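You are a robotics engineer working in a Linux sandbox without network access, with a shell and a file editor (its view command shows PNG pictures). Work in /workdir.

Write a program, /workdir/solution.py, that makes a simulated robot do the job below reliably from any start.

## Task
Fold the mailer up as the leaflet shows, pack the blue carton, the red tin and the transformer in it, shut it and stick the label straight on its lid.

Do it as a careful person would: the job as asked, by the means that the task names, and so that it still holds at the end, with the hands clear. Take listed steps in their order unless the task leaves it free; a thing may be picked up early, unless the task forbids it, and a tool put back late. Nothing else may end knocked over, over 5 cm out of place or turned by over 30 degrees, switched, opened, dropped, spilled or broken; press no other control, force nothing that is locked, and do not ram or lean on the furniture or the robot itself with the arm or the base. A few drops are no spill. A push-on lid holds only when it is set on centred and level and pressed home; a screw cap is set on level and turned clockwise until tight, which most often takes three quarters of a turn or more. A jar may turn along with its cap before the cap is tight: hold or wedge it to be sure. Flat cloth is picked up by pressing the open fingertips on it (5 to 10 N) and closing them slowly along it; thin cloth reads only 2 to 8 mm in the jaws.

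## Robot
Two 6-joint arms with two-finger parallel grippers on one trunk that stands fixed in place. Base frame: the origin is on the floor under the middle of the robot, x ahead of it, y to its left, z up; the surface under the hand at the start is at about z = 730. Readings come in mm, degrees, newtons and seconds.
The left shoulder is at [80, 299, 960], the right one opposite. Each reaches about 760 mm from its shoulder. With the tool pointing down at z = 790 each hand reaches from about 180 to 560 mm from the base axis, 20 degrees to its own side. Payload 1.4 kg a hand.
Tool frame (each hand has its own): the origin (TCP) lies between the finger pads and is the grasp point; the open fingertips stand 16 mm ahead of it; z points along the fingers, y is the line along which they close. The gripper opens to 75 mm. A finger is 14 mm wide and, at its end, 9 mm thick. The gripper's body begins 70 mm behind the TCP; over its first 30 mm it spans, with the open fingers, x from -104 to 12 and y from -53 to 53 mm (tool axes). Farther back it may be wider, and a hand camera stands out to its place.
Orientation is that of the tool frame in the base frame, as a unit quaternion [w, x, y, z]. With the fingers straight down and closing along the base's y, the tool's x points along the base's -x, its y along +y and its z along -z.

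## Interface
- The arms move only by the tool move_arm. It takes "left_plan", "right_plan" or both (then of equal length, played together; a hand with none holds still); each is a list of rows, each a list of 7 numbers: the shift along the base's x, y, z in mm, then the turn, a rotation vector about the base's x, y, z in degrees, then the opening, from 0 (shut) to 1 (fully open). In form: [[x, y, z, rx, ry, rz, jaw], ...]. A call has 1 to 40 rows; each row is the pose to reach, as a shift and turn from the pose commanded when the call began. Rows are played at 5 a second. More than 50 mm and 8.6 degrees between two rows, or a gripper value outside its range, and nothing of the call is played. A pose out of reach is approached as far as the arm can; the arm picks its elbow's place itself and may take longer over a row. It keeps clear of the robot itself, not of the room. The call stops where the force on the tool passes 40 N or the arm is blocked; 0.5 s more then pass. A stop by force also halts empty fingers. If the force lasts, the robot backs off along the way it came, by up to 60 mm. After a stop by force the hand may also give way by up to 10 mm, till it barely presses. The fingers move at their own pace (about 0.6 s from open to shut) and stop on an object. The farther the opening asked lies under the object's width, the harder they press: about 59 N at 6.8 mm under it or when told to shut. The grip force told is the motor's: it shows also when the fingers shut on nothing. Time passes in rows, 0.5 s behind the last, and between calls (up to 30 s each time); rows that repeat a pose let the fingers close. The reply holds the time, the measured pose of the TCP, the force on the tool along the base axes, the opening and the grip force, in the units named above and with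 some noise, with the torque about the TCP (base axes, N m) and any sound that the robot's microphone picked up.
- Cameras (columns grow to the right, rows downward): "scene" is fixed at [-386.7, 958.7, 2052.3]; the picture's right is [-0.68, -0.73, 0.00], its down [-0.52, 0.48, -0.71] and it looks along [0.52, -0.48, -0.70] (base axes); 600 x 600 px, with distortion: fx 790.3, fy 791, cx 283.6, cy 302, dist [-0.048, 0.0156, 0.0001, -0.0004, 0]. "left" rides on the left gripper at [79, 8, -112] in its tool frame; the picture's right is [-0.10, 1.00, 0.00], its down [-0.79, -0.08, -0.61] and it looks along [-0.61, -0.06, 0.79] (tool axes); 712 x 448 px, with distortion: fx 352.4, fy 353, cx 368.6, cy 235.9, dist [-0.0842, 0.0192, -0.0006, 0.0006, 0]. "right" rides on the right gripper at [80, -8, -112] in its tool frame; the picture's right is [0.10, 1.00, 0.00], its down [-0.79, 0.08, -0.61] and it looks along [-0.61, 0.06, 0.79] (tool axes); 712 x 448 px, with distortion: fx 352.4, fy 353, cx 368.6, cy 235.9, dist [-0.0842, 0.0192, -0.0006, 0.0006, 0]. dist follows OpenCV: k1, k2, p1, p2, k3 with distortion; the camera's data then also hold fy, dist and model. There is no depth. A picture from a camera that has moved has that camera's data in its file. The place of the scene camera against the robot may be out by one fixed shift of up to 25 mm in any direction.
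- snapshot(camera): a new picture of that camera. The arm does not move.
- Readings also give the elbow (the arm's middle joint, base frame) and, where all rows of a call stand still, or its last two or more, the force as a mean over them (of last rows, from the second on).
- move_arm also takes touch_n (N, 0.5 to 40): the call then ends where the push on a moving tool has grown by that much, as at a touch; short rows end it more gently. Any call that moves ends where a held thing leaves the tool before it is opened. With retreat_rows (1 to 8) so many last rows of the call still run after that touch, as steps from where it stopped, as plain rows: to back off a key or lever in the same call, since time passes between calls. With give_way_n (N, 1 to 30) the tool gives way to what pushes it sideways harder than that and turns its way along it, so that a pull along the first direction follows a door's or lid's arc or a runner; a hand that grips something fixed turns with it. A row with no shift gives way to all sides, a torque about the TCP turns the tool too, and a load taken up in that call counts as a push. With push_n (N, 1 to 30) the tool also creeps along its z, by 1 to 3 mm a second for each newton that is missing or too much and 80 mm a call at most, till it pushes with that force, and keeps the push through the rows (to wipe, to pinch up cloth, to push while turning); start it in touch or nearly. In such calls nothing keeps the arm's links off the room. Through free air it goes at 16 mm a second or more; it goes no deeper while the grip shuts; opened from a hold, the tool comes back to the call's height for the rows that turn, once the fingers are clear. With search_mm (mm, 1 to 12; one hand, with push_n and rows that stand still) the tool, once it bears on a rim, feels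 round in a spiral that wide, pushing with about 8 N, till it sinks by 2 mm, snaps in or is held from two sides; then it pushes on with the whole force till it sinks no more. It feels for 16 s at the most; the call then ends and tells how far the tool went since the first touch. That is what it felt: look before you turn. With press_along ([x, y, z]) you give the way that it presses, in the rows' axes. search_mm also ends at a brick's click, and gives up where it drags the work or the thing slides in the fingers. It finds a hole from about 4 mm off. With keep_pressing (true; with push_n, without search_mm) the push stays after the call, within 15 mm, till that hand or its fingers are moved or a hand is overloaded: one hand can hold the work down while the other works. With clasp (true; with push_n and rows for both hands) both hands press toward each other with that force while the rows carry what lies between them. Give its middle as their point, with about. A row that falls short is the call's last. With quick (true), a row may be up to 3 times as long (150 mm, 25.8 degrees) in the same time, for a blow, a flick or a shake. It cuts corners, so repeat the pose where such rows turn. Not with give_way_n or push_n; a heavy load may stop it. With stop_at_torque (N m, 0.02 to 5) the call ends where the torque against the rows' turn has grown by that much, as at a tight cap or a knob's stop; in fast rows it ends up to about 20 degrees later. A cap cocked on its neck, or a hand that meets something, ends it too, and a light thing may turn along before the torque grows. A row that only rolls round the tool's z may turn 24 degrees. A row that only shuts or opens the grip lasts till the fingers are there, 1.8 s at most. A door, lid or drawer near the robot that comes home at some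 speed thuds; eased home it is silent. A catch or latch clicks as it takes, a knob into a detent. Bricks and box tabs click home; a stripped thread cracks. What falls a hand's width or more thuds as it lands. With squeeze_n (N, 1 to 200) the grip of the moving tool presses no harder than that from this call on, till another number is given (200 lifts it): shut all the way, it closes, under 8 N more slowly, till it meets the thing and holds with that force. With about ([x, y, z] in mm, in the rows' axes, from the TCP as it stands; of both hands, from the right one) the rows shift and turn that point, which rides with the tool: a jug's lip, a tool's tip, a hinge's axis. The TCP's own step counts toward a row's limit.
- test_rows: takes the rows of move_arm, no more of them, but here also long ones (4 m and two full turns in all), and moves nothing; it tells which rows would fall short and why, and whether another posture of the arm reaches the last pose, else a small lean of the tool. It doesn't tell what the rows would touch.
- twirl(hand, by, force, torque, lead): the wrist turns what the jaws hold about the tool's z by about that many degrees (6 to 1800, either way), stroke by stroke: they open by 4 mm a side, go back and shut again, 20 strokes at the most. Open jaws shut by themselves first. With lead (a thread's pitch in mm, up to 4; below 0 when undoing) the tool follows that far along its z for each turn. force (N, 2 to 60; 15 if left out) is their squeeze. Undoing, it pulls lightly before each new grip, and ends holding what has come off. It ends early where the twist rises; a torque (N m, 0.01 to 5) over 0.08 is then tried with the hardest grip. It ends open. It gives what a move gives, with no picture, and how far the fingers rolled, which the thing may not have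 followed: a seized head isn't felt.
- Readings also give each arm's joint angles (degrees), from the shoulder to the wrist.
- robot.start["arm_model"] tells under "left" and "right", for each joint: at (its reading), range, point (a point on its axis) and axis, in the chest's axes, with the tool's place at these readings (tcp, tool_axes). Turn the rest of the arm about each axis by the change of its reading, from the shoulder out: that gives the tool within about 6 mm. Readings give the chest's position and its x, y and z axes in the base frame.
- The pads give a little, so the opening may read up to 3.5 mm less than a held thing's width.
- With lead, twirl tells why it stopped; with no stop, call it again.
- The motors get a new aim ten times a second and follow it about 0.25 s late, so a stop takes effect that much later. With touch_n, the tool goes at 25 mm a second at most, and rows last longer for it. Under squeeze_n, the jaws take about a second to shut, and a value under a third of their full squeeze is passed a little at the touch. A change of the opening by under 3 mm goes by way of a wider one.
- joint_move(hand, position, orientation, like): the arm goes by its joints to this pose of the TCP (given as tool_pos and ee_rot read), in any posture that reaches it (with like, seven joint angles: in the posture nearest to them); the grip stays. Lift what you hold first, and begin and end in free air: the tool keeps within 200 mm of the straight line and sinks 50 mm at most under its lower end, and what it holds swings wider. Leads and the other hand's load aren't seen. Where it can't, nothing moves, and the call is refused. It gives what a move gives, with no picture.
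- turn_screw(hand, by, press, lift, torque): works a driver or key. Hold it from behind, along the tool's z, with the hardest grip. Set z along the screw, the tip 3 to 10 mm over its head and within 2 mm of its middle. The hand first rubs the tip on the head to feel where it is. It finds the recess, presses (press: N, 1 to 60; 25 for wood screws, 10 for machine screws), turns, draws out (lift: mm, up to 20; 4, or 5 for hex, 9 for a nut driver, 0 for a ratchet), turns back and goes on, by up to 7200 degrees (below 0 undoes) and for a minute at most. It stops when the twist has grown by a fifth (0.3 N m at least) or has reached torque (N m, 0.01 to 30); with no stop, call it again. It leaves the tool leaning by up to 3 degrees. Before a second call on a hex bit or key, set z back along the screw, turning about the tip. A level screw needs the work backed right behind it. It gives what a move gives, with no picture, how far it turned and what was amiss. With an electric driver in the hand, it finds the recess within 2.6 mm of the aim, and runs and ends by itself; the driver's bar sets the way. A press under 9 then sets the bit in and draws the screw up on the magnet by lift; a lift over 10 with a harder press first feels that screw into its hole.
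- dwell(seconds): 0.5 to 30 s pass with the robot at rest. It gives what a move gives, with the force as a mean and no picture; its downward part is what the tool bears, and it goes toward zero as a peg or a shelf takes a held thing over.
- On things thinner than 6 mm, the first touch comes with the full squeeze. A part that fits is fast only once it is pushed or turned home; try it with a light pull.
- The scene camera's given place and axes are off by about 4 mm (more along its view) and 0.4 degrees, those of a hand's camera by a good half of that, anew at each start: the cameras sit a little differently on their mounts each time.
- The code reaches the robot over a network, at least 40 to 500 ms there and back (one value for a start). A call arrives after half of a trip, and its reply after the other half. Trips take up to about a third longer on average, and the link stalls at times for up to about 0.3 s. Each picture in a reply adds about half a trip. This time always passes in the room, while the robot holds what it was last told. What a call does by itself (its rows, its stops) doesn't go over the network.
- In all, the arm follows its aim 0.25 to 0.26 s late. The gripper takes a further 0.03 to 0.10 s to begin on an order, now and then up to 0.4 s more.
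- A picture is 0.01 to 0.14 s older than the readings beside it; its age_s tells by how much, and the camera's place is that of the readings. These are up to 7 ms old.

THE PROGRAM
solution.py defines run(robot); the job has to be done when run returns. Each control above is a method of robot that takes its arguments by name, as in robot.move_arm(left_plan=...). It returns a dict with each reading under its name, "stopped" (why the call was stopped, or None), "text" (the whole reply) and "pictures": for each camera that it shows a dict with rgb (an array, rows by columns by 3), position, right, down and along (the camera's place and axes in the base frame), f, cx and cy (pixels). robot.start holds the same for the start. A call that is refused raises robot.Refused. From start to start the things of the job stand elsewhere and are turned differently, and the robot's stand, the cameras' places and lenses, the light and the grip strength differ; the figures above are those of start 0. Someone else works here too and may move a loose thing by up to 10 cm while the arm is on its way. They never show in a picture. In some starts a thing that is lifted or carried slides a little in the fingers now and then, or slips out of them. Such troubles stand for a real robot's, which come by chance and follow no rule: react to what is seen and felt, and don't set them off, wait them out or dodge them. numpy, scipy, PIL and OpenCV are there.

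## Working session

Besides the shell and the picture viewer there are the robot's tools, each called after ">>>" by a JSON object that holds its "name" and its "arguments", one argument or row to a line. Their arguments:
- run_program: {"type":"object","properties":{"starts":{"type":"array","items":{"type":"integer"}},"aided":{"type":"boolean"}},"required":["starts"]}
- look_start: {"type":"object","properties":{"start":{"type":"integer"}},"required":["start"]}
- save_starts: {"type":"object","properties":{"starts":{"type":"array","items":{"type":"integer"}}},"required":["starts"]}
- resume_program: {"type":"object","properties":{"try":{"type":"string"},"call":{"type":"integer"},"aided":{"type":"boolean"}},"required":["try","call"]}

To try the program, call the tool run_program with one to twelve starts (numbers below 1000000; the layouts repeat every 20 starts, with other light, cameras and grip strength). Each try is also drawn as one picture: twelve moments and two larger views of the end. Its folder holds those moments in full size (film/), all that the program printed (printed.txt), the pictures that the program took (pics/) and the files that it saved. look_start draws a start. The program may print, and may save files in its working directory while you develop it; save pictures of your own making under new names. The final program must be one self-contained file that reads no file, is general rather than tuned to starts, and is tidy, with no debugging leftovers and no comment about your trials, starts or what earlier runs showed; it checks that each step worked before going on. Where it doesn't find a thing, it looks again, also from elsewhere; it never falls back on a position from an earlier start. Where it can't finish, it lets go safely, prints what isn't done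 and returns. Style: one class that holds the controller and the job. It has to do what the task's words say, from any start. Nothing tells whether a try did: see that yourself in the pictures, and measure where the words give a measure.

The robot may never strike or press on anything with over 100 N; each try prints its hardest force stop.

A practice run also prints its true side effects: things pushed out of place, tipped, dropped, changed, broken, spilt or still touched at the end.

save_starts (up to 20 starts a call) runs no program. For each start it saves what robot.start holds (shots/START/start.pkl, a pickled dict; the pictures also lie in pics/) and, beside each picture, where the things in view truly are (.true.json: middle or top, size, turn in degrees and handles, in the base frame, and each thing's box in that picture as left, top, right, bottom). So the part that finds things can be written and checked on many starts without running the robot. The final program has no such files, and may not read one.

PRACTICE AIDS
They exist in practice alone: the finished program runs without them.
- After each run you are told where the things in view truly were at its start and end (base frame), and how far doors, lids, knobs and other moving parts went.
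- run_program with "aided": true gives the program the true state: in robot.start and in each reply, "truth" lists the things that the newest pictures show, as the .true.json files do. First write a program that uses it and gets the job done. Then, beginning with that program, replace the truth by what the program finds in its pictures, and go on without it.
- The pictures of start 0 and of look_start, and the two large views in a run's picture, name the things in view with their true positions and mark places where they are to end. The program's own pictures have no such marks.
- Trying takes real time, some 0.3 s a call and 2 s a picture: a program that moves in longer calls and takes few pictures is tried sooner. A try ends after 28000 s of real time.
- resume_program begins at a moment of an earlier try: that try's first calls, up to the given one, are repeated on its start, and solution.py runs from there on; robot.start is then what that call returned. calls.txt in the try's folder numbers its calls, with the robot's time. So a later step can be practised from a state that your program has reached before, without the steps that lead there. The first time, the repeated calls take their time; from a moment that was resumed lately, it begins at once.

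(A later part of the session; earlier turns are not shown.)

```bash
cd /workdir; cat dev/devkit.py; cat dev/e19.py; cat dev/e15.py; cat dev/build.sh dev/last.sh dev/pics.sh
```

```text
import pickle, os, sys, time
np.set_printoptions(precision=1, suppress=True, linewidth=170)
SHORT = {'mailer front wall':'F','mailer back wall':'B','mailer lid':'lid','mailer tuck flap':'flap','mailer left lid wing':'wL','mailer right lid wing':'wR',
 'mailer left front ear':'eFL','mailer right front ear':'eFR','mailer left back ear':'eBL','mailer right back ear':'eBR',
 'mailer left outer wall':'oL','mailer left wall top':'tL','mailer left inner wall':'iL','mailer right outer wall':'oR','mailer right wall top':'tR','mailer right inner wall':'iR'}
class Count:
    def __init__(s, r): s.r = r; s.n = 0; s.start = r.start; s.Refused = r.Refused
    def __getattr__(s, k):
        f = getattr(s.r, k)
        def g(**kw):
            s.n += 1
            return f(**kw)
        return g
class Dev(Packer):
    def __init__(self, robot, path=None):
        if path: self.robot = Count(robot); self.state = robot.start; self.views = []; self.goal = dict.fromkeys(HANDS); self.load(path); self.robot.n = self.ncalls
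        else: super().__init__(Count(robot))
    KEEP = ('error', 'command', 'jaw', 'box', 'model', 'chest')
    def save(self, name):
        self.state = self.robot.dwell(seconds=0.5); self.ncalls = self.robot.n
        pickle.dump(self.dump(), open(name + '.pkl', 'wb'))
        print('saved', name, 'call', self.ncalls, 'clock', self.state['clock'])
    def dump(self):
        return {**{k: v for k, v in self.__dict__.items() if k not in ('robot', 'state', 'views')}, 'goal': {h: g and tuple(g) for h, g in self.goal.items()}}
    def load(self, path):
        self.__dict__.update(pickle.load(open(path, 'rb'))); self.goal = {h: g and Waypoint(*g) for h, g in self.goal.items()}
        for h in HANDS:
            if np.linalg.norm(self.command[h][0] - self.read_pose(h)[0]) > (60 if self.state[h + '_wrist_force'][2] > 12 else 8): self.command[h] = self.read_pose(h); self.goal[h] = None; print('RESYNC', h)
    def play(self, rows, **o):
        ok = super().play(rows, **o)
        extra = [l for l in self.state['text'].split('\n') if not l.startswith(('clock', 'left_', 'right_', 'chest', 'left joints', 'right joints'))]
        if extra and any(extra): print('   !', self.state['clock'], ' | '.join(extra).replace('hand out of reach, approached as far as the arm can','SHORT')[:200])
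        if not ok and getattr(self,'strict',True) and 'touch_n' not in o: self.show('ABORT', hands=HANDS); raise RuntimeError('stop')
        return ok
    def truth(self, snap=None):
        r = self.robot.snapshot(camera=snap) if snap else self.state
        return {t['name']: t for t in r.get('truth', [])}
    def show(self, tag='', snap=None, hands=()):
        T = self.truth(snap); s = '%s #%d' % (tag, self.robot.n)
        if 'mailer' in T:
            m = (*np.array(T['mailer']['centre']).astype(int).tolist(), T['mailer']['yaw'] + 90, T['mailer']['tilt'])
            if m != getattr(self, 'lastm', None): s += ' M(%d,%d,%d) y%g t%g' % m
            self.lastm = m
        s += ' ' + ' '.join('%s=%.3g' % (v, T[k]['now']) for k, v in SHORT.items() if k in T and abs(T[k]['now'] - self.__dict__.setdefault('lasta', {}).get(k, 0)) >= 0.7)
        self.lasta.update({k: T[k]['now'] for k in SHORT if k in T and abs(T[k]['now'] - self.lasta.get(k, 0)) >= 0.7})
        for h in hands:
            a = self.aim(h); loc = lambda p: (p - self.placed([0, 0, 0])) @ self.turn(z=self.box[2])
            s += ' %s err%s F%s' % (h[0], err(self,h), np.array(self.state[h + '_wrist_force']))
        print(s)
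        self.ncalls = self.robot.n
        if not snap: pickle.dump(self.dump(), open('s%d.pkl' % self.ncalls, 'wb'))

def finish():
    sys.stdout.flush()
    if isinstance(sys.stdout, Tee): sys.stdout = sys.__stdout__
class Tee:
    def __init__(s): s.f = open('log.txt', 'w')
    def write(s, t): s.f.write(t); s.f.flush()
    def flush(s): pass
def run(robot):
    import traceback
    old = sys.stdout; sys.stdout = Tee()
    t0 = time.time()
    try: main(robot)
    except Exception: print('\n'.join(l for l in traceback.format_exc().split('\n') if '~~' not in l and '^^' not in l)[-700:])
    print('real %.0f s' % (time.time() - t0)); sys.stdout = old

c=lambda a:np.cos(np.radians(a)); s=lambda a:np.sin(np.radians(a))
def W(d,p,R,jaw=0.,local=(0,0,16),f=(0,0,0)):
    R=d.turn(z=d.box[2])@R
    return d.placed(p)-R@np.array(local,float),R,jaw,d.turn(z=d.box[2])@np.array(f,float)
Z=np.array([0,0,1.])
def ori(lean,toward,yaw): return Packer.turn(-lean*s(toward),lean*c(toward),0)@Packer.turn(z=yaw)@DOWN
def LOC(d,h,L=(0,0,16)):
    p,R=d.pose(h); return (p+R@np.array(L,float)-d.placed([0,0,0]))@d.turn(z=d.box[2])
def mv(d,h,path,**k): return d.move(**{h:path},**k)
def hold(d,h,xy,R,depth=3):
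    mv(d,h,[W(d,[*xy,70],R)]); d.settle(h,W(d,[*xy,12],R)); mv(d,h,[W(d,[*xy,-depth],R)],step=3,hold=1)
def board(d,h,xy,R,J,L):
    d.settle(h,W(d,[*xy,6],R,J,L)); mv(d,h,[W(d,[*xy,-2.5],R,J,L)],step=2,hold=1)
    return LOC(d,h,L)[2]

from scipy.spatial.transform import Slerp
def mixR(keys,a):
    xs=sorted(keys); return Slerp(xs,Rotation.from_matrix([keys[x] for x in xs]))(np.clip(a,xs[0],xs[-1])).as_matrix()

sys.path.insert(0,'/workdir/dev')
from plan import frames,on,PAN
def ear_lift(d,h,x,top=45):
    fwd=10 if x>0 else -14
    g=SIDE[h]; R=d.turn(x=-2*g)@d.turn(y=-fwd)@DOWN; L=(7*np.sign(fwd),-7.5*g,16)
    P=lambda y,z: W(d,[x,g*y,z],R,0,L)
    mv(d,h,[P(150,70)]); z0=board(d,h,(x,g*150),R,0,L)
    mv(d,h,[P(150,z0-.5),P(137,z0-.5)],step=3,hold=1); d.show('z0=%.1f push %s'%(z0,LOC(d,h,L)))
    mv(d,h,[P(90+56*c(a)-9,z0+56*s(a)-min(4,a/8)) for a in np.arange(3,top+1,3)]); d.show('ear up')
    mv(d,h,[P(158,56*s(top)-4),P(160,70)]); d.show('released')
    return z0
def pinch(d,ear,A,rho,jaw,u=36,v=36,n=0):
    g=1 if ear[2]=='L' else -1; sx=-1 if ear[1]=='F' else 1
    R,t=frames(A)[ear]; G=R@np.array([sx*(59+u),g*(90+v),1.3+n])+t
    z=-R@np.array([sx*s(rho),g*c(rho),0]); y=-R[:,2]*g
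    return W(d,G,np.array([np.cross(y,z),y,z]).T,jaw,(0,0,8))
def hold(d,h,xy,R,force=26,z=2.6,over=80):
    L=min(((x,y,16) for x in(-6,7) for y in(-7.5,7.5)),key=lambda p:(R@p)[2])
    P=lambda z:W(d,[*xy,z],R,0,L)
    mv(d,h,[P(over),P(z+20)]); mv(d,h,[P(z+5)],step=8,hold=1); f0=d.state[h+'_wrist_force'][2]
    depth=3
    for _ in range(4):
        mv(d,h,[P(z-depth)],step=3,hold=1); f=d.state[h+'_wrist_force'][2]
        if f>force-4: break
        depth+=min(4,(force-f)/4.5)
    print('hold depth %.1f f %.1f f0 %.1f'%(depth,f,f0))
def lag(d,h):
    return d.aim(h)[0]-d.pose(h)[0]
def track(d,h,fn,angles,chunk=3,cap=18,tag='',gain=1.,**k):
    off=np.zeros(3)
    for i in range(0,len(angles),chunk):
        part=angles[i:i+chunk]
        mv(d,h,[(p+off,R,J) for p,R,J,_ in map(fn,part)],**k); d.show('%s %d'%(tag,part[-1]),hands=[h])
        off=gain*lag(d,h); off*=min(1,cap/np.linalg.norm(off))
def nudge(d,h,v):
    p,R=d.aim(h); mv(d,h,[(p+d.turn(z=d.box[2])@np.array(v,float),R,d.jaw[h])])
def ear_pinch(d,h,e,rho,angles):
    w=e[1]; g=SIDE[h]; sx=-1 if w=='F' else 1
    ear_lift(d,h,80*sx,54)
    A={e:50}; J=36/75; r0=rho(0)
    R=d.turn(z=-d.box[2])@pinch(d,e,A,r0,J)[1]; L=(0,18*g,16)
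    x=sx*(95-8*s(r0))
    P=lambda y,z: W(d,[x,g*y,z],R,J,L)
    mv(d,h,[P(156,50)]); d.settle(h,P(154,11),tries=1)
    mv(d,h,[P(139,11),P(132,14),pinch(d,e,A,r0,J,n=15),pinch(d,e,A,r0,.2,n=5)],step=6); d.show('lifted')
    mv(d,h,[pinch(d,e,A,r0,0)],hold=4,squeeze_n=18); d.show('pinched w%.1f g%.0f'%(d.state[h+'_width'],d.state[h+'_grasp_force']),hands=[h])
    track(d,h,lambda a:pinch(d,e,{w:a,e:50},rho(a),0),angles,tag=w)
    d.state=d.robot.dwell(seconds=2); d.show('dwelt w%.1f g%.0f'%(d.state[h+'_width'],d.state[h+'_grasp_force']),hands=HANDS)
    a=angles[-1]*.5
    mv(d,h,[pinch(d,e,{w:a+8,e:50},rho(a),0),pinch(d,e,{w:a,e:45},rho(a),.3),pinch(d,e,{w:a,e:45},rho(a),.4,u=36+40*s(rho(a)),v=76)],step=10); d.show('away',hands=HANDS)
def hold(d,h,xy,R,force=28,z=2.6,over=80,side=(0,0)):
    L=min(((x,y,16) for x in(-6,7) for y in(-7.5,7.5)),key=lambda p:(R@p)[2])
    P=lambda z:W(d,[*xy,z],R,0,L)
    mv(d,h,[P(over),P(z+20),P(z+12),P(z+6)],hold=1)
    mv(d,h,[P(z-4)],step=3,hold=1); press(d,h,force,side)
def press(d,h,force=28,side=(0,0)):
    for _ in range(5):
        miss=np.array([-side[0],-side[1],force])-d.state[h+'_wrist_force']
        if abs(miss[2])<3.5 and np.abs(miss[:2]).max()<2.5: break
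        p,R=d.aim(h); mv(d,h,[(p-np.clip(miss/[.8,.8,4],-8,8)*[1,1,1].__mul__(1),R,0)],step=3,hold=1)
        print('  press lag',lag(d,h),d.state[h+'_wrist_force'])
def logk(d,h):
    q=d.joints(h); qc=d.solve(h,*d.command[h],q)[0]; p,r,pts,ax=d.chain(h,q)
    f=np.array(d.state[h+'_wrist_force']); m=np.array(d.state[h+'_moment'])
    tau=np.cross(ax,(p-pts)/1000)@f+ax@m
    open('k.txt','a').write(' '.join('%.5f'%v for v in np.r_[h=='left',qc-q,tau])+'\n')
_play=Dev.play
def play2(self,rows,**o):
    ok=_play(self,rows,**o)
    if ok:
        for h in rows[0]: logk(self,h)
    return ok
Dev.play=play2

def hold(d,h,xy,R,force=26,z=2.6,over=80,side=(0,0)):
    L=min(((x,y,16) for x in(-6,7) for y in(-7.5,7.5)),key=lambda p:(R@p)[2])
    P=lambda z,f=(0,0,0):W(d,[*xy,z],R,0,L,f)
    mv(d,h,[P(over),P(z+20),P(z+12),P(z+5),P(z+2),P(z-1),P(z-2,(0,0,-6)),P(z-2-force*.15,(*side,-force))],hold=1)
    print('  hold',LOC(d,h,L),d.state[h+'_wrist_force'])
def err(d,h):
    g=d.goal[h]; p,R=d.pose(h)
    return (g.pos+16*g.rot[:,2]-p-16*R[:,2])@d.turn(z=d.box[2]) if g else np.zeros(3)
LONG={v:k for k,v in SHORT.items()}
def ang(d,k): return d.lasta.get(LONG[k],0)
from plan import earpt,rollpose,ROLL
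def sync(d,cam='left'):
    T=d.truth(cam); m=T['mailer']; d.box=np.array([*m['centre'][:2],m['yaw']+90.]); d.goal=dict.fromkeys(HANDS)
    d.lasta.update({k:T[k]['now'] for k in SHORT if k in T})
def AA(d): return {v:d.lasta.get(k,0) for k,v in SHORT.items()}
def fold_ear(d,h,e,top=160):
    A={'F':ang(d,'F'),'B':ang(d,'B')}; g=SIDE[h]; back=e[1]=='B'
    K={('right',0):{0:ori(52,270,90),160:ori(52,270,90)},('right',1):{10:ori(56,266,85),70:ori(52,252,85)},
       ('left',0):{0:ori(28,90,75),160:ori(28,90,75)},('left',1):{40:ori(28,90,75),130:ori(32,130,70)}}[h,back]
    def P(psi,k=1,r=42,up=0):
        Rf=frames({**A,e:psi})[e][0]
        return W(d,earpt(e,A,psi,r=r)+[0,0,up],mixR(K,psi),0,(0,0,12),k*np.interp(psi,[0,30,160],[0,1.2,3.3])*Rf[:,2])
    mv(d,h,[P(-12,0,90,70),P(-12,0,80),P(-12,0,44)]); d.show('at',hands=[h])
    for part in ((0,15,30,45,60,75,90),range(100,top+1,12)):
        mv(d,h,[P(a) for a in part],hold=1); d.show('%s %d'%(e,part[-1]),hands=[h])
    mv(d,h,[P(140,.5),P(120,.2),P(100,0),P(80,0),P(60,0),P(40,0,50,10)]); d.show('rel',hands=[h])
def roll(d,h):
    g=SIDE[h]
    def P(o,phi,k=1,gap=0,jaw=None):
        fwd=np.interp(o+phi,[0,120],[16,22 if g>0 else 18]); p,R,J,L,A=rollpose(g,o,phi,fwd=fwd,gap=gap)
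        tot=o+phi; n=frames(A)['iL' if g>0 else 'iR'][0][:,2]
        f=np.array([0,-g*np.interp(tot,[0,40,90,140],[5,4,2,0]),0])+n*np.interp(tot,[60,120,150,175],[0,2,2,0])
        return W(d,p-[0,0,np.interp(tot,[0,30,70,110],[2,5,6,0])],R,J if jaw is None else jaw,L,f*k)
    R=d.turn(y=-16)@d.turn(x=-2*g)@DOWN; L=(7,-7.5*g,16)
    S=lambda y,z,f=0:W(d,[0,g*y,z],R,0,L,(0,-g*f,0))
    mv(d,h,[S(200,110),S(222,60)]); z0=board(d,h,(0,222*g),R,0,L)
    mv(d,h,[S(222,z0-1),S(215,z0-1,5),S(215,z0-1,5)]+[S(93+122.6*c(a),z0+122.6*s(a)-a/8,5) for a in (2,5,10,16)],step=10); d.show('first',hands=[h])
    mv(d,h,[S(214,15,3),S(220,4),S(223,2),S(223,z0-2.5)],hold=1); d.show('down')
    mv(d,h,[S(221,z0-1),S(215,z0-1,5)]+[S(93+122.6*c(a),z0+122.6*s(a)-1.5,5) for a in (2,5,10)],step=10)
    for part in (ROLL[2:5],ROLL[5:7],ROLL[7:9],ROLL[9:11],ROLL[11:13],ROLL[13:15]):
        mv(d,h,[P(*q) for q in part],step=12); d.show('%s'%(part[-1],),hands=[h])
        if part[-1][1] in (90,): d.look('scene'); d.look('left' if g<0 else 'right')
    mv(d,h,[P(90,180),P(90,180,jaw=0)],hold=4); d.show('squeezed w%.1f'%d.state[h+'_width'],hands=[h])
    p,R,J,f=P(90,180,jaw=.45); mv(d,h,[(p,R,J),(p,R,J),(p-90*R[:,2],R,J)]); d.show('off')
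def hold(d,h,xy,R,force=22,z=2.6,over=80):
    L=min(((x,y,16) for x in(-6,7) for y in(-7.5,7.5)),key=lambda p:(R@p)[2])
    P=lambda z,f=0:W(d,[*xy,z],R,0,L,(0,0,-f))
    mv(d,h,[P(over),P(z+20),P(z+12),P(z+5),P(z+2),P(z-1),P(z-2,force*.7)],hold=1); depth=2
    for _ in range(4):
        f=d.state[h+'_wrist_force'][2]; print('  hold',LOC(d,h,L),d.state[h+'_wrist_force'])
        if f>force-4: break
        depth+=(force-f)/5; mv(d,h,[P(z-depth,force*.7)],step=2,hold=1)
from plan import earpose
def fold_ear(d,h,e,top=160):
    A={'F':ang(d,'F'),'B':ang(d,'B')}; g=SIDE[h]
    def P(psi,k=1,r=46,up=0,jaw=None):
        Rf=frames({**A,e:psi})[e][0]; p,R,J,L=earpose(e,A,psi,r)
        return W(d,p+[0,0,up],R,J if jaw is None else jaw,L,k*np.interp(psi,[0,20,160],[0,1.5,2.5])*Rf[:,2])
    mv(d,h,[P(-8,0,90,70),P(-8,0,80),P(-10,0)]); d.show('at',hands=[h])
    for part in ((0,10,20),(32,45),(60,75,90),range(100,top+1,12)):
        mv(d,h,[P(a) for a in part],hold=1); d.show('%s %d'%(e,part[-1]),hands=[h])
        if ang(d,e)<part[-1]-35: d.look('left'); d.look('right'); d.look('scene'); raise RuntimeError('jam')
    mv(d,h,[P(140,.5),P(120,.2),P(100,0),P(80,0,jaw=0),P(60,0,jaw=0),P(40,0,50,10,jaw=0)]); d.show('rel',hands=[h])
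from plan import rot
def fold_ear(d,h,e,top=150):
    A={'F':ang(d,'F'),'B':ang(d,'B')}; g=SIDE[h]
    def P(psi,k=1,r=46,up=0,jaw=None):
        Rf=frames({**A,e:psi})[e][0]; p,R,J,L=earpose(e,A,psi,r)
        return W(d,p+[0,0,up],R,J if jaw is None else jaw,L,k*np.interp(psi,[0,20,160],[0,1.5,2.5])*Rf[:,2])
    p,R,J,f=P(-8,0); sx=1 if e[1]=='B' else -1; mv(d,h,via(d,h,R,J)+[(p+[sx*25,70*g,100],R,J),(p+[sx*28,40*g,45],R,J),(p+[sx*12,8*g,8],R,J),(p,R,J)]); d.show('at',hands=[h])
    for part in ((0,10,20,32,45),(60,75,90),(102,114,126,138,top)):
        mv(d,h,[P(a) for a in part],hold=1); d.show('%s %d'%(e,part[-1]),hands=[h])
        if ang(d,e)<part[-1]-35: d.look('left'); d.look('right'); d.look('scene'); raise RuntimeError('jam')
    u=-10*(g>0); mv(d,h,[P(140,.5,up=u*.2,jaw=0),P(125,.3,up=u*.7,jaw=0),P(110,.1,up=u,jaw=0),P(95,0,up=u,jaw=0),P(78,0,up=u,jaw=0),P(78,0,up=u,jaw=0)]); p,R=d.aim(h); mv(d,h,[(p+[-8,25*g,10],R,0),(p+[-10,45*g,60],R,0)]); d.show('rel',hands=[h])
def roll(d,h):
    g=SIDE[h]; k='L' if g>0 else 'R'
    def P(a,s=1,gap=0,jaw=None):
        p,R,J,L,A=rollpose(g,a,gap=gap); n=frames(A)['i'+k][0][:,2]
        f=np.array([0,-g*np.interp(a,[0,10,25,55,90],[5,4,3.5,2,0]),0])+n*np.interp(a,[25,60,100,120,240,265],[0,1,2,3,3,0])
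        return W(d,p-[0,0,np.interp(a,[0,25,55],[2.5,3,0])],R,J if jaw is None else jaw,L,f*s)
    R=d.turn(y=-16)@d.turn(x=-2*g)@DOWN; L=(7,-7.5*g,16)
    S=lambda y,z,f=0:W(d,[-6,g*y,z],R,0,L,(0,-g*f,0))
    mv(d,h,[S(200,110),S(222,60)]); z0=board(d,h,(-6,222*g),R,0,L)
    mv(d,h,[S(222,z0-1),S(215,z0-1,5),S(215,z0-1,5)]+[S(93+122.6*c(a),z0+122.6*s(a)-a/8,5) for a in (2,5,10,16)],step=10); d.show('first',hands=[h])
    mv(d,h,[S(214,15,3),S(220,4),S(223,2),S(223,z0-2.5)],hold=1); d.show('down')
    mv(d,h,[S(221,z0-1),S(215,z0-1,5)]+[S(93+122.6*c(a),z0+122.6*s(a)-1.5,5) for a in (2,5)],step=10)
    for part in ((9,14,20),(26,32,40),(48,56,70),(80,90),(105,120,135),(150,165,180),(195,210,225),(240,252,262)):
        mv(d,h,[P(q) for q in part],step=12); d.show('%s'%(part[-1],),hands=[h])
        if ang(d,'o'+k)<min(part[-1],90)-35: raise RuntimeError('lost')
        if part[-1] in (180,262): d.look('scene'); d.look(h)
    mv(d,h,[P(270,jaw=.15),P(270,jaw=0)],hold=4); d.show('squeezed w%.1f'%d.state[h+'_width'],hands=[h])
    p,R,J,f=P(270,jaw=.3); mv(d,h,[(p,R,J),(p,R,J),(p-90*R[:,2],R,J)]); d.show('off')
def chain_tip(o,t,i): return 93+58.5*c(o)+7*c(o+t)+57.1*c(o+t+i), 58.5*s(o)+7*s(o+t)+57.1*s(o+t+i)
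def crease_side(d,h):
    g=SIDE[h]
    R=d.turn(y=-16)@d.turn(x=-2*g)@DOWN; L=(7,-7.5*g,16)
    S=lambda y,z,f=0:W(d,[-6,g*y,z],R,0,L,(0,-g*f,0))
    mv(d,h,via(d,h,S(0,0)[1])+[S(222,110),S(222,60)]); z0=board(d,h,(-6,222*g),R,0,L)
    def T(o,t,i,f=5,sink=1.5):
        y,z=chain_tip(o,t,i); return S(y,z0+z-sink,f)
    mv(d,h,[S(222,z0-1),S(215,z0-1,5),S(215,z0-1,5),T(1,1,1),T(3,3,2),T(5,5,4),T(8,7,6)],step=10); d.show('first',hands=[h])
    mv(d,h,[S(214,15,3),S(220,4),S(223,2),S(223,z0-2.5)],hold=1); d.show('down')
    mv(d,h,[S(221,z0-1),S(215,z0-1,5),T(1,1,1),T(3,3,2),T(5,5,4),T(7,10,7),T(8,20,10,4,2.5),T(8,33,12,4,3),T(8,48,14,3,3)],step=10,hold=4); d.show('second',hands=[h])
    mv(d,h,[T(5,38,8,1,3),T(0,27,2,0,3),S(222,26)],step=10); d.show('back',hands=[h])
def roll(d,h):
    g=SIDE[h]; k='L' if g>0 else 'R'
    def P(o,phi,s=1,gap=0,jaw=None,out=0):
        p,R,J,L,A=rollpose(g,o,phi,gap=gap); n=frames(A)['i'+k][0][:,2]
        return W(d,p+[0,g*out,0],R,J if jaw is None else jaw,L,n*np.interp(o+phi,[30,60,130,240,265],[0,2,2.5,3,0]))
    mv(d,h,[P(-7,40,out=40),P(-7,40,out=10)]); d.show('under',hands=[h])
    for part in (((-5,40),(5,40),(18,40)),((32,40),(46,40),(60,40)),((75,40),(88,42),(90,55)),((90,72),(90,90)),((90,105),(90,120),(90,135)),((90,150),(90,162),(90,172))):
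        mv(d,h,[P(*q) for q in part],step=12); d.show('%s'%(part[-1],),hands=[h])
        if ang(d,'o'+k)<min(part[-1][0],90)-35: raise RuntimeError('lost')
        if part[-1][1] in (90,172): d.look('scene'); d.look(h)
    mv(d,h,[P(90,180,jaw=.15),P(90,180,jaw=0)],hold=4); d.show('squeezed w%.1f'%d.state[h+'_width'],hands=[h])
    p,R,J,f=P(90,180,jaw=.3); mv(d,h,[(p,R,J),(p,R,J),(p-90*R[:,2],R,J)]); d.show('off')
def hold_floor(d,h):
    g=SIDE[h]; hold(d,h,(-41,47*g),rot(-2,21*g,-86*g),over=130); d.show('held',hands=[h])
def unhold(d,h):
    g=SIDE[h]; p,R=d.pose(h); mv(d,h,[(p,R,0),(p+[4,0,20],R,0),(p+[4,25*g,90],R,0),(p+[4,110*g,130],R,0)])
def roll(d,h):
    g=SIDE[h]; k='L' if g>0 else 'R'; other=HANDS[g>0]
    def P(o,phi,s=1,gap=2,jaw=None,out=0):
        p,R,J,L,A=rollpose(g,o,phi,gap=gap); n=frames(A)['i'+k][0][:,2]
        f=n*np.interp(o+phi,[30,60,130,240,265],[0,2,2.5,3,0]); f[1]*=np.interp(o+phi,[100,130],[1,0])
        return W(d,p+[0,g*out,0],R,J if jaw is None else jaw,L,f)
    p,R,J,f=P(-4,40,out=26); mv(d,h,[(p-25*R[:,2],R,J),(p,R,J),P(-4,40,out=10)]); d.show('under',hands=[h])
    for part in (((0,40),(8,40),(18,40),(32,40),(46,40),(60,40)),((75,40),(84,44),(85,55)),((85,72),(85,90)),((85,105),(85,115)),((85,125),(85,135)),((86,150),(88,162),(89,172))):
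        mv(d,h,[P(*q) for q in part],step=12); d.show('%s'%(part[-1],),hands=[h])
        if ang(d,'o'+k)<min(part[-1][0],90)-35: raise RuntimeError('lost')
        if part[-1][1]==135: unhold(d,other)
    mv(d,h,[P(90,180,jaw=.15,gap=0),P(90,180,jaw=0,gap=0)],hold=4); d.show('squeezed w%.1f'%d.state[h+'_width'],hands=[h])
    p,R,J,f=P(90,180,jaw=.3,gap=0); mv(d,h,[(p,R,J),(p,R,J),(p-90*R[:,2],R,J)]); d.show('off')
def via(d,h,R,J=0):
    """R: world orientation"""
    p=d.placed([0,SIDE[h]*245,185]); R0=d.aim(h)[1]
    if np.linalg.norm(d.turn_between(R0,R))<50: return []
    return [(p,R0,J),(p,R,J)]
def hold_floor(d,h):
    g=SIDE[h]; R=rot(-2,21*g,-86*g); v=via(d,h,d.turn(z=d.box[2])@R)
    if v: mv(d,h,v)
    hold(d,h,(-41,47*g),R,over=130); d.show('held',hands=[h])
def front_wall(d,top=144):
    h='right'; y=25
    def G(b,f,jaw=0,depth=14,out=0):
        over=max(0,f-122); A={'root':'B','B':b,'F':f}; jaw=max(jaw,(3+over*.45)/75 if over else 0)
        p=on('F',A,(-117.5+depth-out*.7,y-out*.7,0)); n=frames(A)['F'][0][:,2]
        return W(d,p+[over*.2,0,0],d.turn(y=b+f-over-90)@ori(52,270,90),jaw,(0,max(1.3,37.5*jaw),16),np.array([4,0,-6])*min(1,over/8))
    mv(d,h,[G(52,3,1),G(52,3,.6),G(52,3,.25)]); mv(d,h,[G(52,3,0)],hold=3); d.show('pinched w%.1f'%d.state[h+'_width'],hands=[h])
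    p,R=d.pose('left'); mv(d,'left',[(p,R,0),(p-30*R[:,2],R,0),(p-100*R[:,2]+[0,40,40],R,0)]); d.show('off',hands=[h])
    for part in (((45,12),(35,28),(25,45),(15,63),(6,80),(0,90)),((0,100),(0,112),(0,122)),((0,127),(0,132),(0,138),(0,top))):
        mv(d,h,[G(b,f) for b,f in part]); d.show('%s'%(part[-1],),hands=[h])
        if part[-1][1]==122: follow(d,h)
    d.state=d.robot.dwell(seconds=8); d.show('held',hands=[h])
    mv(d,h,[G(0,f) for f in (138,130,123)]+[G(0,f,.08) for f in (112,100,90)]+[G(0,84,.2),G(0,82,.2),G(0,82,.2,out=50),G(0,85,.2,out=110)]); d.show('released',hands=[h])
    mv(d,h,[d.park_pose(h)]); d.show('F',snap='scene')
def back_wall(d,top=145):
    h='left'
    def E(B,a,jaw,out=0,ss=42):
        over=max(0,a-122); jaw=max(jaw,(3+over*.45)/75 if over else 0); n=frames({'B':B})['B'][0][:,2]
        p=on('eBL',{'B':B},(59+ss,108+out,1.3-1.3*(over>0)))
        return W(d,p-[over*.2,0,0],d.turn(y=90-a+over)@ori(32,90,90),jaw,(0,-37.5*jaw*(over>0),16),np.array([-4,0,-6])*min(1,over/8))
    q=E(40,80,1,60); mv(d,h,via(d,h,q[1],1)+[(q[0]+[0,0,60],*q[1:]),E(45,72,.8,40),E(45,72,.8,0)],hold=1); d.show('straddle',hands=[h])
    mv(d,h,[E(45,72,.5),E(45,72,.3),E(50,72,.2),E(56,72,.14),E(62,72,.1),E(68,72,.06),E(72,72,0)],hold=3); d.show('pinched w%.1f'%d.state[h+'_width'],hands=[h])
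    for part in ((80,90,100,111,122),(127,132,138,top)):
        mv(d,h,[E(a,a,0) for a in part]); d.show('%s'%(part[-1],),hands=[h])
        if part[-1]==122: follow(d,h)
    d.state=d.robot.dwell(seconds=8); d.show('held',hands=[h])
    mv(d,h,[E(a,a,0) for a in (138,130,123,118,110,100,90,80)]+[E(78,78,.2),E(78,78,.4),E(78,78,.4,70)]); d.show('released',hands=[h])
def upright(R):
    a=np.cross(R[:,2],[0,0,-1]); return Packer.about(Packer.unit(a),np.arccos(-R[2,2]))@R
def via(d,h,R,J=0):
    p=d.placed([0,SIDE[h]*245,165]); R0=d.aim(h)[1]
    if np.linalg.norm(d.turn_between(upright(R0),upright(R)))<50: return []
    return [(p,upright(R0),J),(p,upright(R),J)]
def follow(d,h):
    e=err(d,h); d.box=d.box-[e[0],e[1],0]; d.goal[h]=None; print('  box',d.box)
def main(robot):
    d = Dev(robot,'/workdir/runs/054_start9/s75.pkl'); sync(d); d.lasta[LONG['F']]=81; print(d.box,AA(d))
    hold_floor(d,'left')
    for e in ('eBR','eFR'): fold_ear(d,'right',e,155)
    unhold(d,'left'); p,R=d.aim('right'); mv(d,'right',[(p+[0,-20,60],R,0)]); hold_floor(d,'right')
    for e in ('eBL','eFL'): fold_ear(d,'left',e,155)
    crease_side(d,'left'); roll(d,'left'); d.look('left'); d.look('right')
def main(robot):
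    d = Dev(robot,'/workdir/runs/012_start9/cal.pkl')
    h='right'
    hold(d,'left',(95,70),ori(40,70,-95)); d.look('left'); d.show('held',hands=['left'])
    y=25; R=d.turn(y=-4)@ori(28,270,90); L=(7,37.5,16); H=7
    P=lambda x,z,f=0,fz=0:W(d,[x,y,z],R,1,L,(f,0,fz))
    mv(d,h,[P(-110,100),P(-121,40)]); z0=board(d,h,(-121,y),R,1,L); d.show('z0 %.1f'%z0,hands=[h])
    K={25:R,60:ori(42,235,80)}
    A=lambda b:{'root':'B','B':b,'F':b/4}
    def Q(b,k=1,sink=0):
        return W(d,on('F',A(b),(-117.5+sink,y,0))+[1,0,z0-2],mixR(K,b),1,L,(k*np.interp(b,[20,45,65],[H,5,2]),0,0))
    mv(d,h,[P(-121,z0-1),P(-116,z0-1,H),P(-116,z0-1,H)]+[Q(b) for b in (2,5,10,16)],step=10); d.show('first',hands=[h])
    mv(d,h,[Q(8),P(-119,4),P(-123,2),P(-123,z0-2.5)],hold=1); d.show('down',hands=[h])
    mv(d,h,[P(-121,z0-1),P(-116,z0-1,H),Q(2)],step=10)
    for part in ((5,10,16,24),(32,40,48),(56,64),(70,76,82)):
        mv(d,h,[Q(b,1,max(0,b-62)) for b in part]); d.show('b %d'%part[-1],hands=HANDS)
        if ang(d,'B')<part[-1]/3: d.look('scene'); return
    d.state=d.robot.dwell(seconds=5); d.show('held',hands=HANDS); d.look('scene');d.look(h)
    mv(d,h,[Q(b,.3,20) for b in (70,60,50)]); d.show('back',hands=HANDS)
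    d.look(h); d.look('scene')
#!/bin/bash
cd /workdir; cat dev/core.py dev/devkit.py $1 > solution.py; python3 -m py_compile solution.py
#!/bin/bash
cd /workdir; n=$(ls runs | tail -1 | cut -d_ -f1); for d in runs/${n}_*; do echo "== $d"; cut -c1-${1:-220} $d/log.txt; done
#!/bin/bash
# montage of the last k pictures of the last run
cd /workdir; d=runs/$(ls runs | tail -1); python3 dev/mont.py pics/m.png ${2:-2} ${3:-0.8} $(ls $d/pics/*.png | tail -${1:-4})
```

```bash
cd /workdir; cat dev/plan.py
```

```text
"""vectorised clearance planner. everything in the mailer frame (z above the board)."""
import numpy as np,cv2
from scipy.spatial.transform import Rotation as Ro
np.set_printoptions(precision=1,suppress=True,linewidth=170)
def T(x=0.,y=0.,z=0.): return Ro.from_rotvec([x,y,z],degrees=True).as_matrix()
DOWN=np.diag([-1.,1,-1]); c=lambda a:np.cos(np.radians(a)); s=lambda a:np.sin(np.radians(a))
U=lambda v:v/np.linalg.norm(v,axis=-1,keepdims=True)
LAY=[(316,52),(322,166),(378,175),(425,60)]
def ori(lean,toward,yaw):
    """top of the tool leans by `lean` toward compass direction `toward` (0=+x, 90=+y); yaw about own axis"""
    return T(-lean*s(toward),lean*c(toward),0)@T(z=yaw)@DOWN
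def tool_spheres(jaw):
    S=[];L=[]
    for sg in(-1,1):
        y=sg*37.5*jaw
        for z,x0,th in((12.2,-7,7.5),(5,-13,8),(-3,-21,10),(-13,-31,13),(-25,-43,16),(-38,-55,19),(-52,-85,23)):
            r=th/2
            for x in np.linspace(x0+r,7-r,int((7-x0)/th)+1): S.append((x,y+sg*r,z,r)); L.append(('tip' if z>0 else 'fin')+'-+'[sg>0])
    for x in np.linspace(-91,-1,6):
        for y in np.linspace(-40,40,5): S.append((x,y,-80,15)); L.append('body')
    for x in(-99,7):
        for y in(-48,48):
            for z in(-75,-95): S.append((x,y,z,6)); L.append('body')
    for z in(-110,-130,-151,-171): S.append((-44,0,z,33)); L.append('wrist')
    S+= [(88,0,-127,19),(60,0,-115,8),(35,0,-105,8),(10,0,-100,10)]; L+=['cam']*4
    return np.array(S),L
def arm(hand,M,pos,R,jaw):
    """pos (N,3) TCP in the mailer frame, R (N,3,3). returns spheres (N,K,4), labels, joint margin (N), joints"""
    base=np.array([60-M[0],(300 if hand=='left' else -300)-M[1],219.])
    W=pos+R@np.array([-44,0,-166.]); t=R[:,:,2]
    r=W-base; r[:,2]=0; r=U(r); n=np.cross([0,0,1.],r); Z=np.array([0,0,1.])
    l=U(t-np.sum(t*n,1,keepdims=True)*n); u=np.cross(l,n)
    j6=90+np.degrees(np.arcsin(np.clip(np.sum(t*n,1),-1,1)))
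    J5=W-74*l; Sh=base+20*r; d=J5-Sh; a=np.sum(d*r,1); b=d[:,2]; D=np.hypot(a,b)
    ce=(D**2-264**2-252.2**2)/(2*264*252.2); el=np.arccos(np.clip(ce,-1,1))
    j2=np.arctan2(a,b)-np.arctan2(252.2*np.sin(el),264+252.2*np.cos(el))
    E=Sh+264*(np.sin(j2)[:,None]*r+np.cos(j2)[:,None]*Z)
    j5=(np.degrees(np.arctan2(np.sum(l*r,1),l[:,2])-j2-el)-13.76+180)%360-180
    j7=np.degrees(np.arctan2(np.sum(np.cross(-R[:,:,0],u)*t,1),np.sum(-R[:,:,0]*u,1)))
    j4=np.degrees(el)+13.76
    marg=np.min([88-abs(j5),88-abs(j6-90),118-abs(j7),j4-35,175-j4],0)
    S,L=tool_spheres(jaw); out=[np.concatenate([pos[:,None]+np.einsum('nij,kj->nki',R,S[:,:3]),np.broadcast_to(S[None,:,3:],(len(pos),len(S),1))],2)]; L=list(L)
    def add(a,b,rad,k,name):
        w=np.linspace(0,1,k)[None,:,None]; P=a[:,None]*(1-w)+b[:,None]*w
        out.append(np.concatenate([P,np.full(P.shape[:2]+(1,),rad)],2)); L.extend([name]*k)
    add(W+45*u,W+80*u,31,3,'motor'); add(W+60*u,J5+10*u,28,3,'link4'); add(J5-12*n,J5+12*n,34,2,'j5'); add(J5,E,30,8,'fore')
    return np.concatenate(out,1),np.array(L),marg,np.stack([np.degrees(j2),j4,j5,j6,j7],1)
def boxd(S,lo,hi):
    q=np.maximum(np.array(lo)-S[...,:3],S[...,:3]-np.array(hi))
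    return np.linalg.norm(np.maximum(q,0),axis=-1)+np.minimum(q.max(-1),0)-S[...,3]
def rect(x0,x1,y0,y1): return [(x0,y0),(x1,y0),(x1,y1),(x0,y1)]
PAN={'floor':(None,None,None,rect(-59,59,-93,93)),'F':('floor',(-59,0),(0,1,0),rect(-117.5,-59,-90,90)),'B':('floor',(59,0),(0,-1,0),rect(59,117.5,-90,90)),
 'lid':('B',(117.5,0),(0,-1,0),rect(117.5,232,-82,82)),'flap':('lid',(232,0),(0,-1,0),[(232,-78),(270,-78),(284,-62),(284,62),(270,78),(232,78)])}
for k,g in(('L',1),('R',-1)):
    m=lambda P,sx=1:[(sx*x,g*y) for x,y in P]; ear=[(62,90),(115.5,90),(113.5,120),(99.5,146),(62,146)]
    PAN['eF'+k]=('F',(0,90*g),(g,0,0),m(ear,-1)); PAN['eB'+k]=('B',(0,90*g),(g,0,0),m(ear))
    PAN['w'+k]=('lid',(0,82*g),(g,0,0),m([(119,82),(226,82),(208,132),(168,132),(137,113),(122,94)]))
    PAN['o'+k]=('floor',(0,93*g),(g,0,0),m(rect(-60.5,60.5,93,151.5))); PAN['t'+k]=('o'+k,(0,151.5*g),(g,0,0),m(rect(-57,57,151.5,158.5))); PAN['i'+k]=('t'+k,(0,158.5*g),(g,0,0),m(rect(-55,55,158.5,216)))
def frames(A):
    F={}
    for k,(par,piv,ax,_) in PAN.items():
        if par is None: F[k]=(np.eye(3),np.zeros(3)); continue
        R=T(*(np.array(ax)*A.get(k,0))); p=np.array([*piv,1.3]); R0,t0=F[par]; F[k]=(R0@R,R0@(p-R@p)+t0)
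    if 'root' in A:
        R0,t0=F[A['root']]; F={k:(R0.T@R,R0.T@(t-t0)) for k,(R,t) in F.items()}
    return F
def on(k,A,p): R,t=frames(A)[k]; return R@np.array(p,float)+t
def paneld(S,k,fr,side=None):
    R,t=fr[k]; P=(S[...,:3]-t)@R; V=np.array(PAN[k][3],float); E=np.roll(V,-1,0)-V
    N=U(E[:,::-1]*[1,-1]); N*=np.sign(np.sum((V-V.mean(0))*N,1))[:,None]
    d=(P[...,:2]@N.T-np.sum(V*N,1)).max(-1); z=abs(P[...,2]-1.3)-1.3
    if side is not None: z=np.where((side!=0)&(z<25),side*(P[...,2]-1.3)-1.3,z)
    return np.hypot(np.maximum(d,0),np.maximum(z,0))+np.minimum(np.maximum(d,z),0)-S[...,3]
def clear(hand,pt,R,A,jaw=0.,local=(0,0,16),work=(),lay=LAY,other=None,goods=False):
    """dict of clearances (N,) for orientations R with tool point `local` at pt. work: panels the fingers may touch"""
    R=np.asarray(R).reshape(-1,3,3); pos=np.array(pt,float)-R@np.array(local,float); fr=frames(A); out={}
    def put(k,v): out[k]=np.minimum(out.get(k,999),v)
    for i,M in enumerate(lay):
        S,L,m,J=arm(hand,M,pos,R,jaw); put('joint',m*1.5)
        tip=np.char.startswith(L,'tip'); fin=np.char.startswith(L,'fin')
        sel=np.ones(len(L),bool) if i==0 else np.isin(L,['motor','link4','j5','fore'])
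        put('shelf',boxd(S,[-500,-900,49],[165-M[0],900,134]).min(1)+5)
        put('feeder',np.minimum(boxd(S[:,sel],[146,-335,0],[266,-215,75]),boxd(S[:,sel],[123,-310,73],[213,-240,77])).min(1))
        put('leaflet',((300-S[:,sel,0])*c(35)+(S[:,sel,2]+11)*s(35)-S[:,sel,3]).min(1))
        put('board',(S[...,2]-S[...,3])[:,~tip&~fin].min(1)); put('boardf',(S[...,2]-S[...,3])[:,fin].min(1)+8)
        if goods and i==0: put('goods',np.minimum(boxd(S,[-5,232,0],[320,400,23]),boxd(S,[95,160,0],[320,400,23])).min(1)+2)
        for k in PAN:
            if i==0:
                mine=(tip|fin)&(np.char.endswith(L,'-+'[int(local[1]>0)]) if jaw>.2 else True)
                d=paneld(S,k,fr,mine*work[k] if k in work else None)
                d=d+np.where(tip,14 if k in work or abs(fr[k][0][2,2])>.999 else 6,np.where(fin,7,0))
            else: d=paneld(S[:,sel],k,fr)
            put(k,d.min(1))
        if other is not None:
            oh,op,oR,oj=other; B=arm(oh,M,np.array([op],float)-oR@[0,0,16.],oR[None],oj)[0][0]
            d2=(S[...,:3]**2).sum(-1)[...,None]+(B[:,:3]**2).sum(-1)-2*S[...,:3]@B[:,:3].T
            put('arm',(np.sqrt(np.maximum(d2,0))-S[...,3:]-B[:,3]).min((1,2))-10)
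    return out
def worst(o,i=0,n=3): return ' '.join('%s %.0f'%(k,v) for v,k in sorted((v[i],k) for k,v in o.items())[:n])
def search(hand,path,leans=range(0,66,10),towards=range(0,360,20),yaws=range(-140,141,20),top=6,keep=None,**kw):
    G=[(a,b,y) for a in leans for b in (towards if a else [0]) for y in yaws]
    if keep: G=[g for g in G if keep(ori(*g))]
    R=np.array([ori(*g) for g in G]); tot={}
    for st in path:
        k2=dict(kw); k2.update(st[2] if len(st)>2 else {})
        for k,v in clear(hand,st[0],R,st[1],**k2).items(): tot[k]=np.minimum(tot.get(k,999),v)
    sc=np.min(list(tot.values()),0)
    for i in np.argsort(-sc)[:top]: print('  ',G[i],worst(tot,i))
if __name__=='__main__':
    import sys; sys.path.insert(0,'/workdir/dev')
    from geo import Packer,Fake,Q
    p=Packer(Fake(9))
    for h,g in(('left',(40,100,-30)),('right',(30,250,60))):
        R=ori(*g); pos=np.array([10,20,30.])
        print(arm(h,(324,65),pos[None],R[None],0)[3],np.degrees(Q(p,h,pos+[324,65,741],R)))

from scipy.spatial.transform import Slerp
def mixR(keys,a):
    xs=sorted(keys); return Slerp(xs,Ro.from_matrix([ori(*keys[x]) for x in xs]))(np.clip(a,xs[0],xs[-1])).as_matrix()
def dp(hand,steps,leans=range(0,81,10),towards=range(0,360,15),yaws=range(-135,136,15),cap=18,turn=.25,keep=None,**kw):
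    """steps: [(tag,pt,A,opts)]; best orientation sequence"""
    G=[(a,b,y) for a in leans for b in (towards if a else [0]) for y in yaws]
    if keep: G=[g for g in G if keep(g)]
    R=np.array([ori(*g) for g in G]); Q=Ro.from_matrix(R).as_quat(); cand=[]
    for st in steps:
        k2=dict(kw); k2.update(st[3] if len(st)>3 else {})
        o=clear(hand,st[1],R,st[2],**k2); sc=np.min(list(o.values()),0); i=np.argsort(-sc)[:400]
        cand.append((i,np.maximum(cap-sc[i],0)**2/8,o))
    cost=cand[0][1]; back=[]
    for (i0,_,_),(i1,c1,_) in zip(cand,cand[1:]):
        ang=np.degrees(2*np.arccos(np.clip(abs(Q[i0]@Q[i1].T),0,1))); tot=cost[:,None]+turn*ang+.004*ang**2
        back.append(tot.argmin(0)); cost=tot.min(0)+c1
    j=[cost.argmin()]
    for b in back[::-1]: j.append(b[j[-1]])
    for st,(i,_,o),k in zip(steps,cand,j[::-1]): print('  ',st[0],G[i[k]],worst(o,i[k]))
def earpt(e,A,psi,r=42,ss=22,n=8):
    g=1 if e[2]=='L' else -1; sx=-1 if e[1]=='F' else 1
    return on(e,{**A,e:psi},(sx*(59+ss),g*(90+r),-n))
def rollpose(g,o,phi,fwd=16,x0=0,u=None,gap=0):
    """pose of the rolling hand: returns point, R, jaw, local, angles"""
    k='L' if g>0 else 'R'; A={'o'+k:o,'t'+k:phi/2,'i'+k:phi/2}; tot=o+phi
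    u=np.interp(tot,[90,135,240,270],[57,47,45,38]) if u is None else u
    lam=np.interp(tot,[0,45,115,165,200,240,270],[2,15,30,35,17,5,0])
    R=T(y=-fwd)@T(x=-g*lam)@DOWN
    tip=on('i'+k,A,(x0,g*(158.5+u),-4.5))
    w=np.interp(tot,[110,150],[0,1])*np.clip(((94.3+gap-g*tip[1])-3.75*c(lam)+np.interp(tot,[150,175],[12,0]))/c(lam),0,75)
    return tip,R,w/75,(0,-g*(w/2+3.75),12),A
ROLL=[(3,2),(8,5),(16,10),(28,18),(42,26),(56,35),(70,45),(78,55),(84,65),(88,75),(90,90),(90,110),(90,130),(90,150),(90,165),(90,180)]
def earpose(e,A,psi,r=46,ss=15):
    g=1 if e[2]=='L' else -1; back=e[1]=='B'; sx=1 if back else -1
    pitch=np.interp(psi,[30,80,150],[8,0,-20 if g>0 else -14]) if back else np.interp(psi,[30,90],[-10,-4])
    R=T(y=pitch)@(ori(26,90,np.interp(psi,[40,130],[88,70])) if g>0 else ori(51,270,90))
    w=np.interp(psi,[55,90],[30,0])
    return earpt(e,A,psi,r=np.interp(psi,[30,90],[r,r-3]),ss=ss,n=4.5),R,w/75,(5 if g>0 else -4,-sx*(w/2+3.75),14)
def rots(P):
    """(N,3) rows of pitch (about y, + = top toward +x), lean (about x, + = top toward +y), yaw"""
    P=np.atleast_2d(P); return Ro.from_euler('YXZ',P*[1,-1,1],degrees=True).as_matrix()@DOWN
def rot(*p): return rots(p)[0]
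def cem(hand,keys,x0,steps,sd=15,n=90,it=14,cap=20,smooth=.01,lay=(LAY[0],LAY[1],LAY[2],LAY[3]),free=None,show=True,**kw):
    """keys: parameter values of the keyframes; steps: (u,pt,A,opts); returns keyframe (pitch,lean,yaw) rows"""
    rng=np.random.default_rng(0); mu=np.array(x0,float); sg=np.full(mu.shape,float(sd))*(1 if free is None else np.array(free)); best=(1e9,mu)
    def ev(X):
        cost=smooth*(np.diff(X,axis=1)**2).sum((1,2))/10; outs=[]
        for u,pt,A,*o in steps:
            wt=np.array([np.interp(u,keys,e) for e in np.eye(len(keys))]); k2=dict(kw,**(o[0] if o else {}))
            R=rots(np.einsum('k,nkj->nj',wt,X)); R=k2.pop('pre',np.eye(3))@R; out=clear(hand,pt,R,A,lay=lay,**k2); outs.append(out)
            cost=cost+sum(np.maximum(cap-v,0)**3 for v in out.values())/100
        return cost,outs
    for _ in range(it):
        X=mu+sg*rng.standard_normal((n,*mu.shape)); X[0]=best[1]; X[1]=mu; cost,_=ev(X); o=np.argsort(cost); el=X[o[:n//7]]
        best=(cost[o[0]],X[o[0]]); sg=.5*sg+.5*np.sqrt(((el-mu)**2).mean(0)); mu=el.mean(0)
    X=np.round(best[1]); cost,outs=ev(X[None]); print('cost %.0f'%cost[0],{k:tuple(int(v) for v in x) for k,x in zip(keys,X)})
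    if show:
        seen={}
        for st,o in zip(steps,outs):
            for k,v in o.items(): seen.setdefault(st[0],{})[k]=np.minimum(seen.get(st[0],{}).get(k,999),v)
        print('  '+' | '.join('%s: %s'%(u,worst(o,0,2)) for u,o in seen.items()))
    return X
EARS={'eBR':{-8:(20,-60,68),40:(2,-60,60),90:(-19,-50,82),150:(-24,-48,90)},'eFR':{-8:(-16,-48,86),40:(-18,-52,90),90:(-3,-52,80),150:(5,-52,76)},
      'eBL':{-8:(12,21,84),40:(15,27,86),90:(-10,32,82),150:(-30,35,70)},'eFL':{-8:(-17,32,76),40:(-20,33,82),90:(-10,35,86),150:(1,36,87)}}
def key(K,u): return rot(*[np.interp(u,list(K),[v[j] for v in K.values()]) for j in range(3)])
def earpose(e,A,psi,r=46,ss=0):
    sx=1 if e[1]=='B' else -1; w=np.interp(psi,[25,85,100,115],[{'eBR':70,'eBL':50}.get(e,34),10,10,0])
    return earpt(e,A,psi,r=r,ss=ss+np.interp(psi,[0,70,100,150],[12,20,21,19]),n=4.5),key(EARS[e],psi),w/75,(0,-sx*(w/2+3.75),14)
def rollpose(g,a,x0=-6,gap=0):
    """a: 0..90 = the chain's rise, 90..270 = the roll"""
    k='L' if g>0 else 'R'; o=min(a,90); phi=a-o; A={'o'+k:o,'t'+k:phi/2,'i'+k:phi/2}
    u=np.interp(a,[22,55,90,240,270],[57,38,40,42,40]); n=np.interp(a,[22,55],[1.5,-4.5])
    lam=np.interp(a,[8,28,90,180,225,255,270],[2,35,30,30,17,5,0])
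    R=rot(-np.interp(a,[0,120],[16,23]),g*lam,0)
    tip=on('i'+k,A,(x0,g*(158.5+u),n))
    w=np.interp(a,[110,150],[0,1])*np.clip(((94.3+gap-g*tip[1])-3.75*c(lam)+np.interp(a,[150,200],[12,0]))/c(lam),0,75)
    edge=np.interp(a,[22,55],[1,0])
    return tip,R,w/75,(7*edge,-g*(w/2+3.75+3.75*edge),12+4*edge),A
def rollpose(g,o,phi,x0=-6,gap=0):
    k='L' if g>0 else 'R'; t=min(90,phi*.75); A={'o'+k:o,'t'+k:t,'i'+k:phi-t}; a=o+phi
    lam=np.interp(a,[60,130,180,225,255,270],[42,32,30,17,5,0])
    R=rot(-np.interp(a,[0,120],[16,23]),g*lam,0)
    tip=on('i'+k,A,(x0,g*(158.5+np.interp(a,[130,240,270],[38,42,40])),-4.5))
    w=np.interp(a,[125,160],[0,1])*np.clip(((94.3+gap-g*tip[1])-3.75*c(lam)+np.interp(a,[150,200],[12,0]))/c(lam),0,75)
    return tip,R,w/75,(0,-g*(w/2+3.75),12),A
```

```bash
cd /workdir; ls pics | head -50; ls runs | tail -20; cat runs/054_start9/log.txt | cut -c1-200
```

```text
all_scene0.png
all_scene1.png
m.png
z4.png
z8.png
z9.png
036_start9
037_start9
038_start9
039_start9
040_start9
041_start9
042_start9
043_start9
044_start9
045_start9
046_start9
047_start9
048_start9
049_start9
050_start9
051_start9
052_start9
053_start9
054_start9
055_start9
pinched w2.1 #59 M(348,63,789) y0 t52 B=51.4 r err[0.6 0.6 0.7] F[ 0.5 -0.7  0.3]
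off #60 M(349,63,789) y0 t52 eFR=-3.4 oL=0.6 oR=1.1 r err[0.5 0.3 0.3] F[ 0.3 -0.6  1.4]
(0, 90) #61 M(329,66,744) y0 t1 F=86.2 B=39.9 r err[-3.6 -2.  -2.7] F[-3.3 -0.9  2.5]
(0, 122) #62 M(328,66,743) y0 t0 F=119 r err[-4.9 -1.9 -1.7] F[-1.1 -2.   3.2]
  box [334.5  66.2  -0.3]
(0, 144) #63 M(330,66,742) y0 t0 F=137 eFL=-1.9 eFR=-2.2 oR=0 r err[ 3.2  1.5 -0.9] F[-6.5 -2.1  8. ]
held #64 F=138 eFL=-4.3 eFR=-4.3 r err[ 2.8  1.5 -0.7] F[-4.4 -1.   6.7]
released #65 M(332,66,742) y0 t0 F=81.3 eFR=-1.4 r err[-1.5 -0.4  0.7] F[ 1.   1.9 -1.6]
F #67 eFL=-0.9
straddle #70  l err[2.  0.1 0.5] F[ 3.5  0.8 -1.3]
pinched w1.9 #71 M(324,60,745) y3 t1 B=68.5 lid=-0.7 eBL=-2.3 oL=1.4 l err[ 3.3  1.9 -3. ] F[-1.2  1.   1.8]
122 #72 M(324,57,746) y2 t2 B=118 oL=2.1 l err[ 5.8  5.8 -4.6] F[-2.9  3.3  5. ]
  box [326.2  60.2   0. ]
145 #73 M(325,57,743) y2 t0 F=80.6 B=135 lid=1 eBL=0.3 oL=-0.3 tL=0.9 l err[-4.   1.3 -3.5] F[2.5 0.1 7.8]
held #74 M(325,57,742) y2 t0  l err[-3.7  1.3 -3.3] F[1.6 0.5 7. ]
released #75 M(325,56,742) y2 t0 B=76.8 lid=0.1 eBL=-1.5 l err[-0.3  0.6  0.2] F[-1.7 -1.2  0.4]
[325.  56.   2.] {'F': 80.6, 'B': 76.8, 'lid': 0.1, 'flap': -0.0, 'wL': 0.3, 'wR': 0, 'eFL': -0.9, 'eFR': -1.4, 'eBL': -1.5, 'eBR': 0, 'oL': 0.0, 'tL': 0.9, 'iL': 0.0, 'oR': 0.0, 'tR': 0, 'iR': 0}
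real 67 s
```

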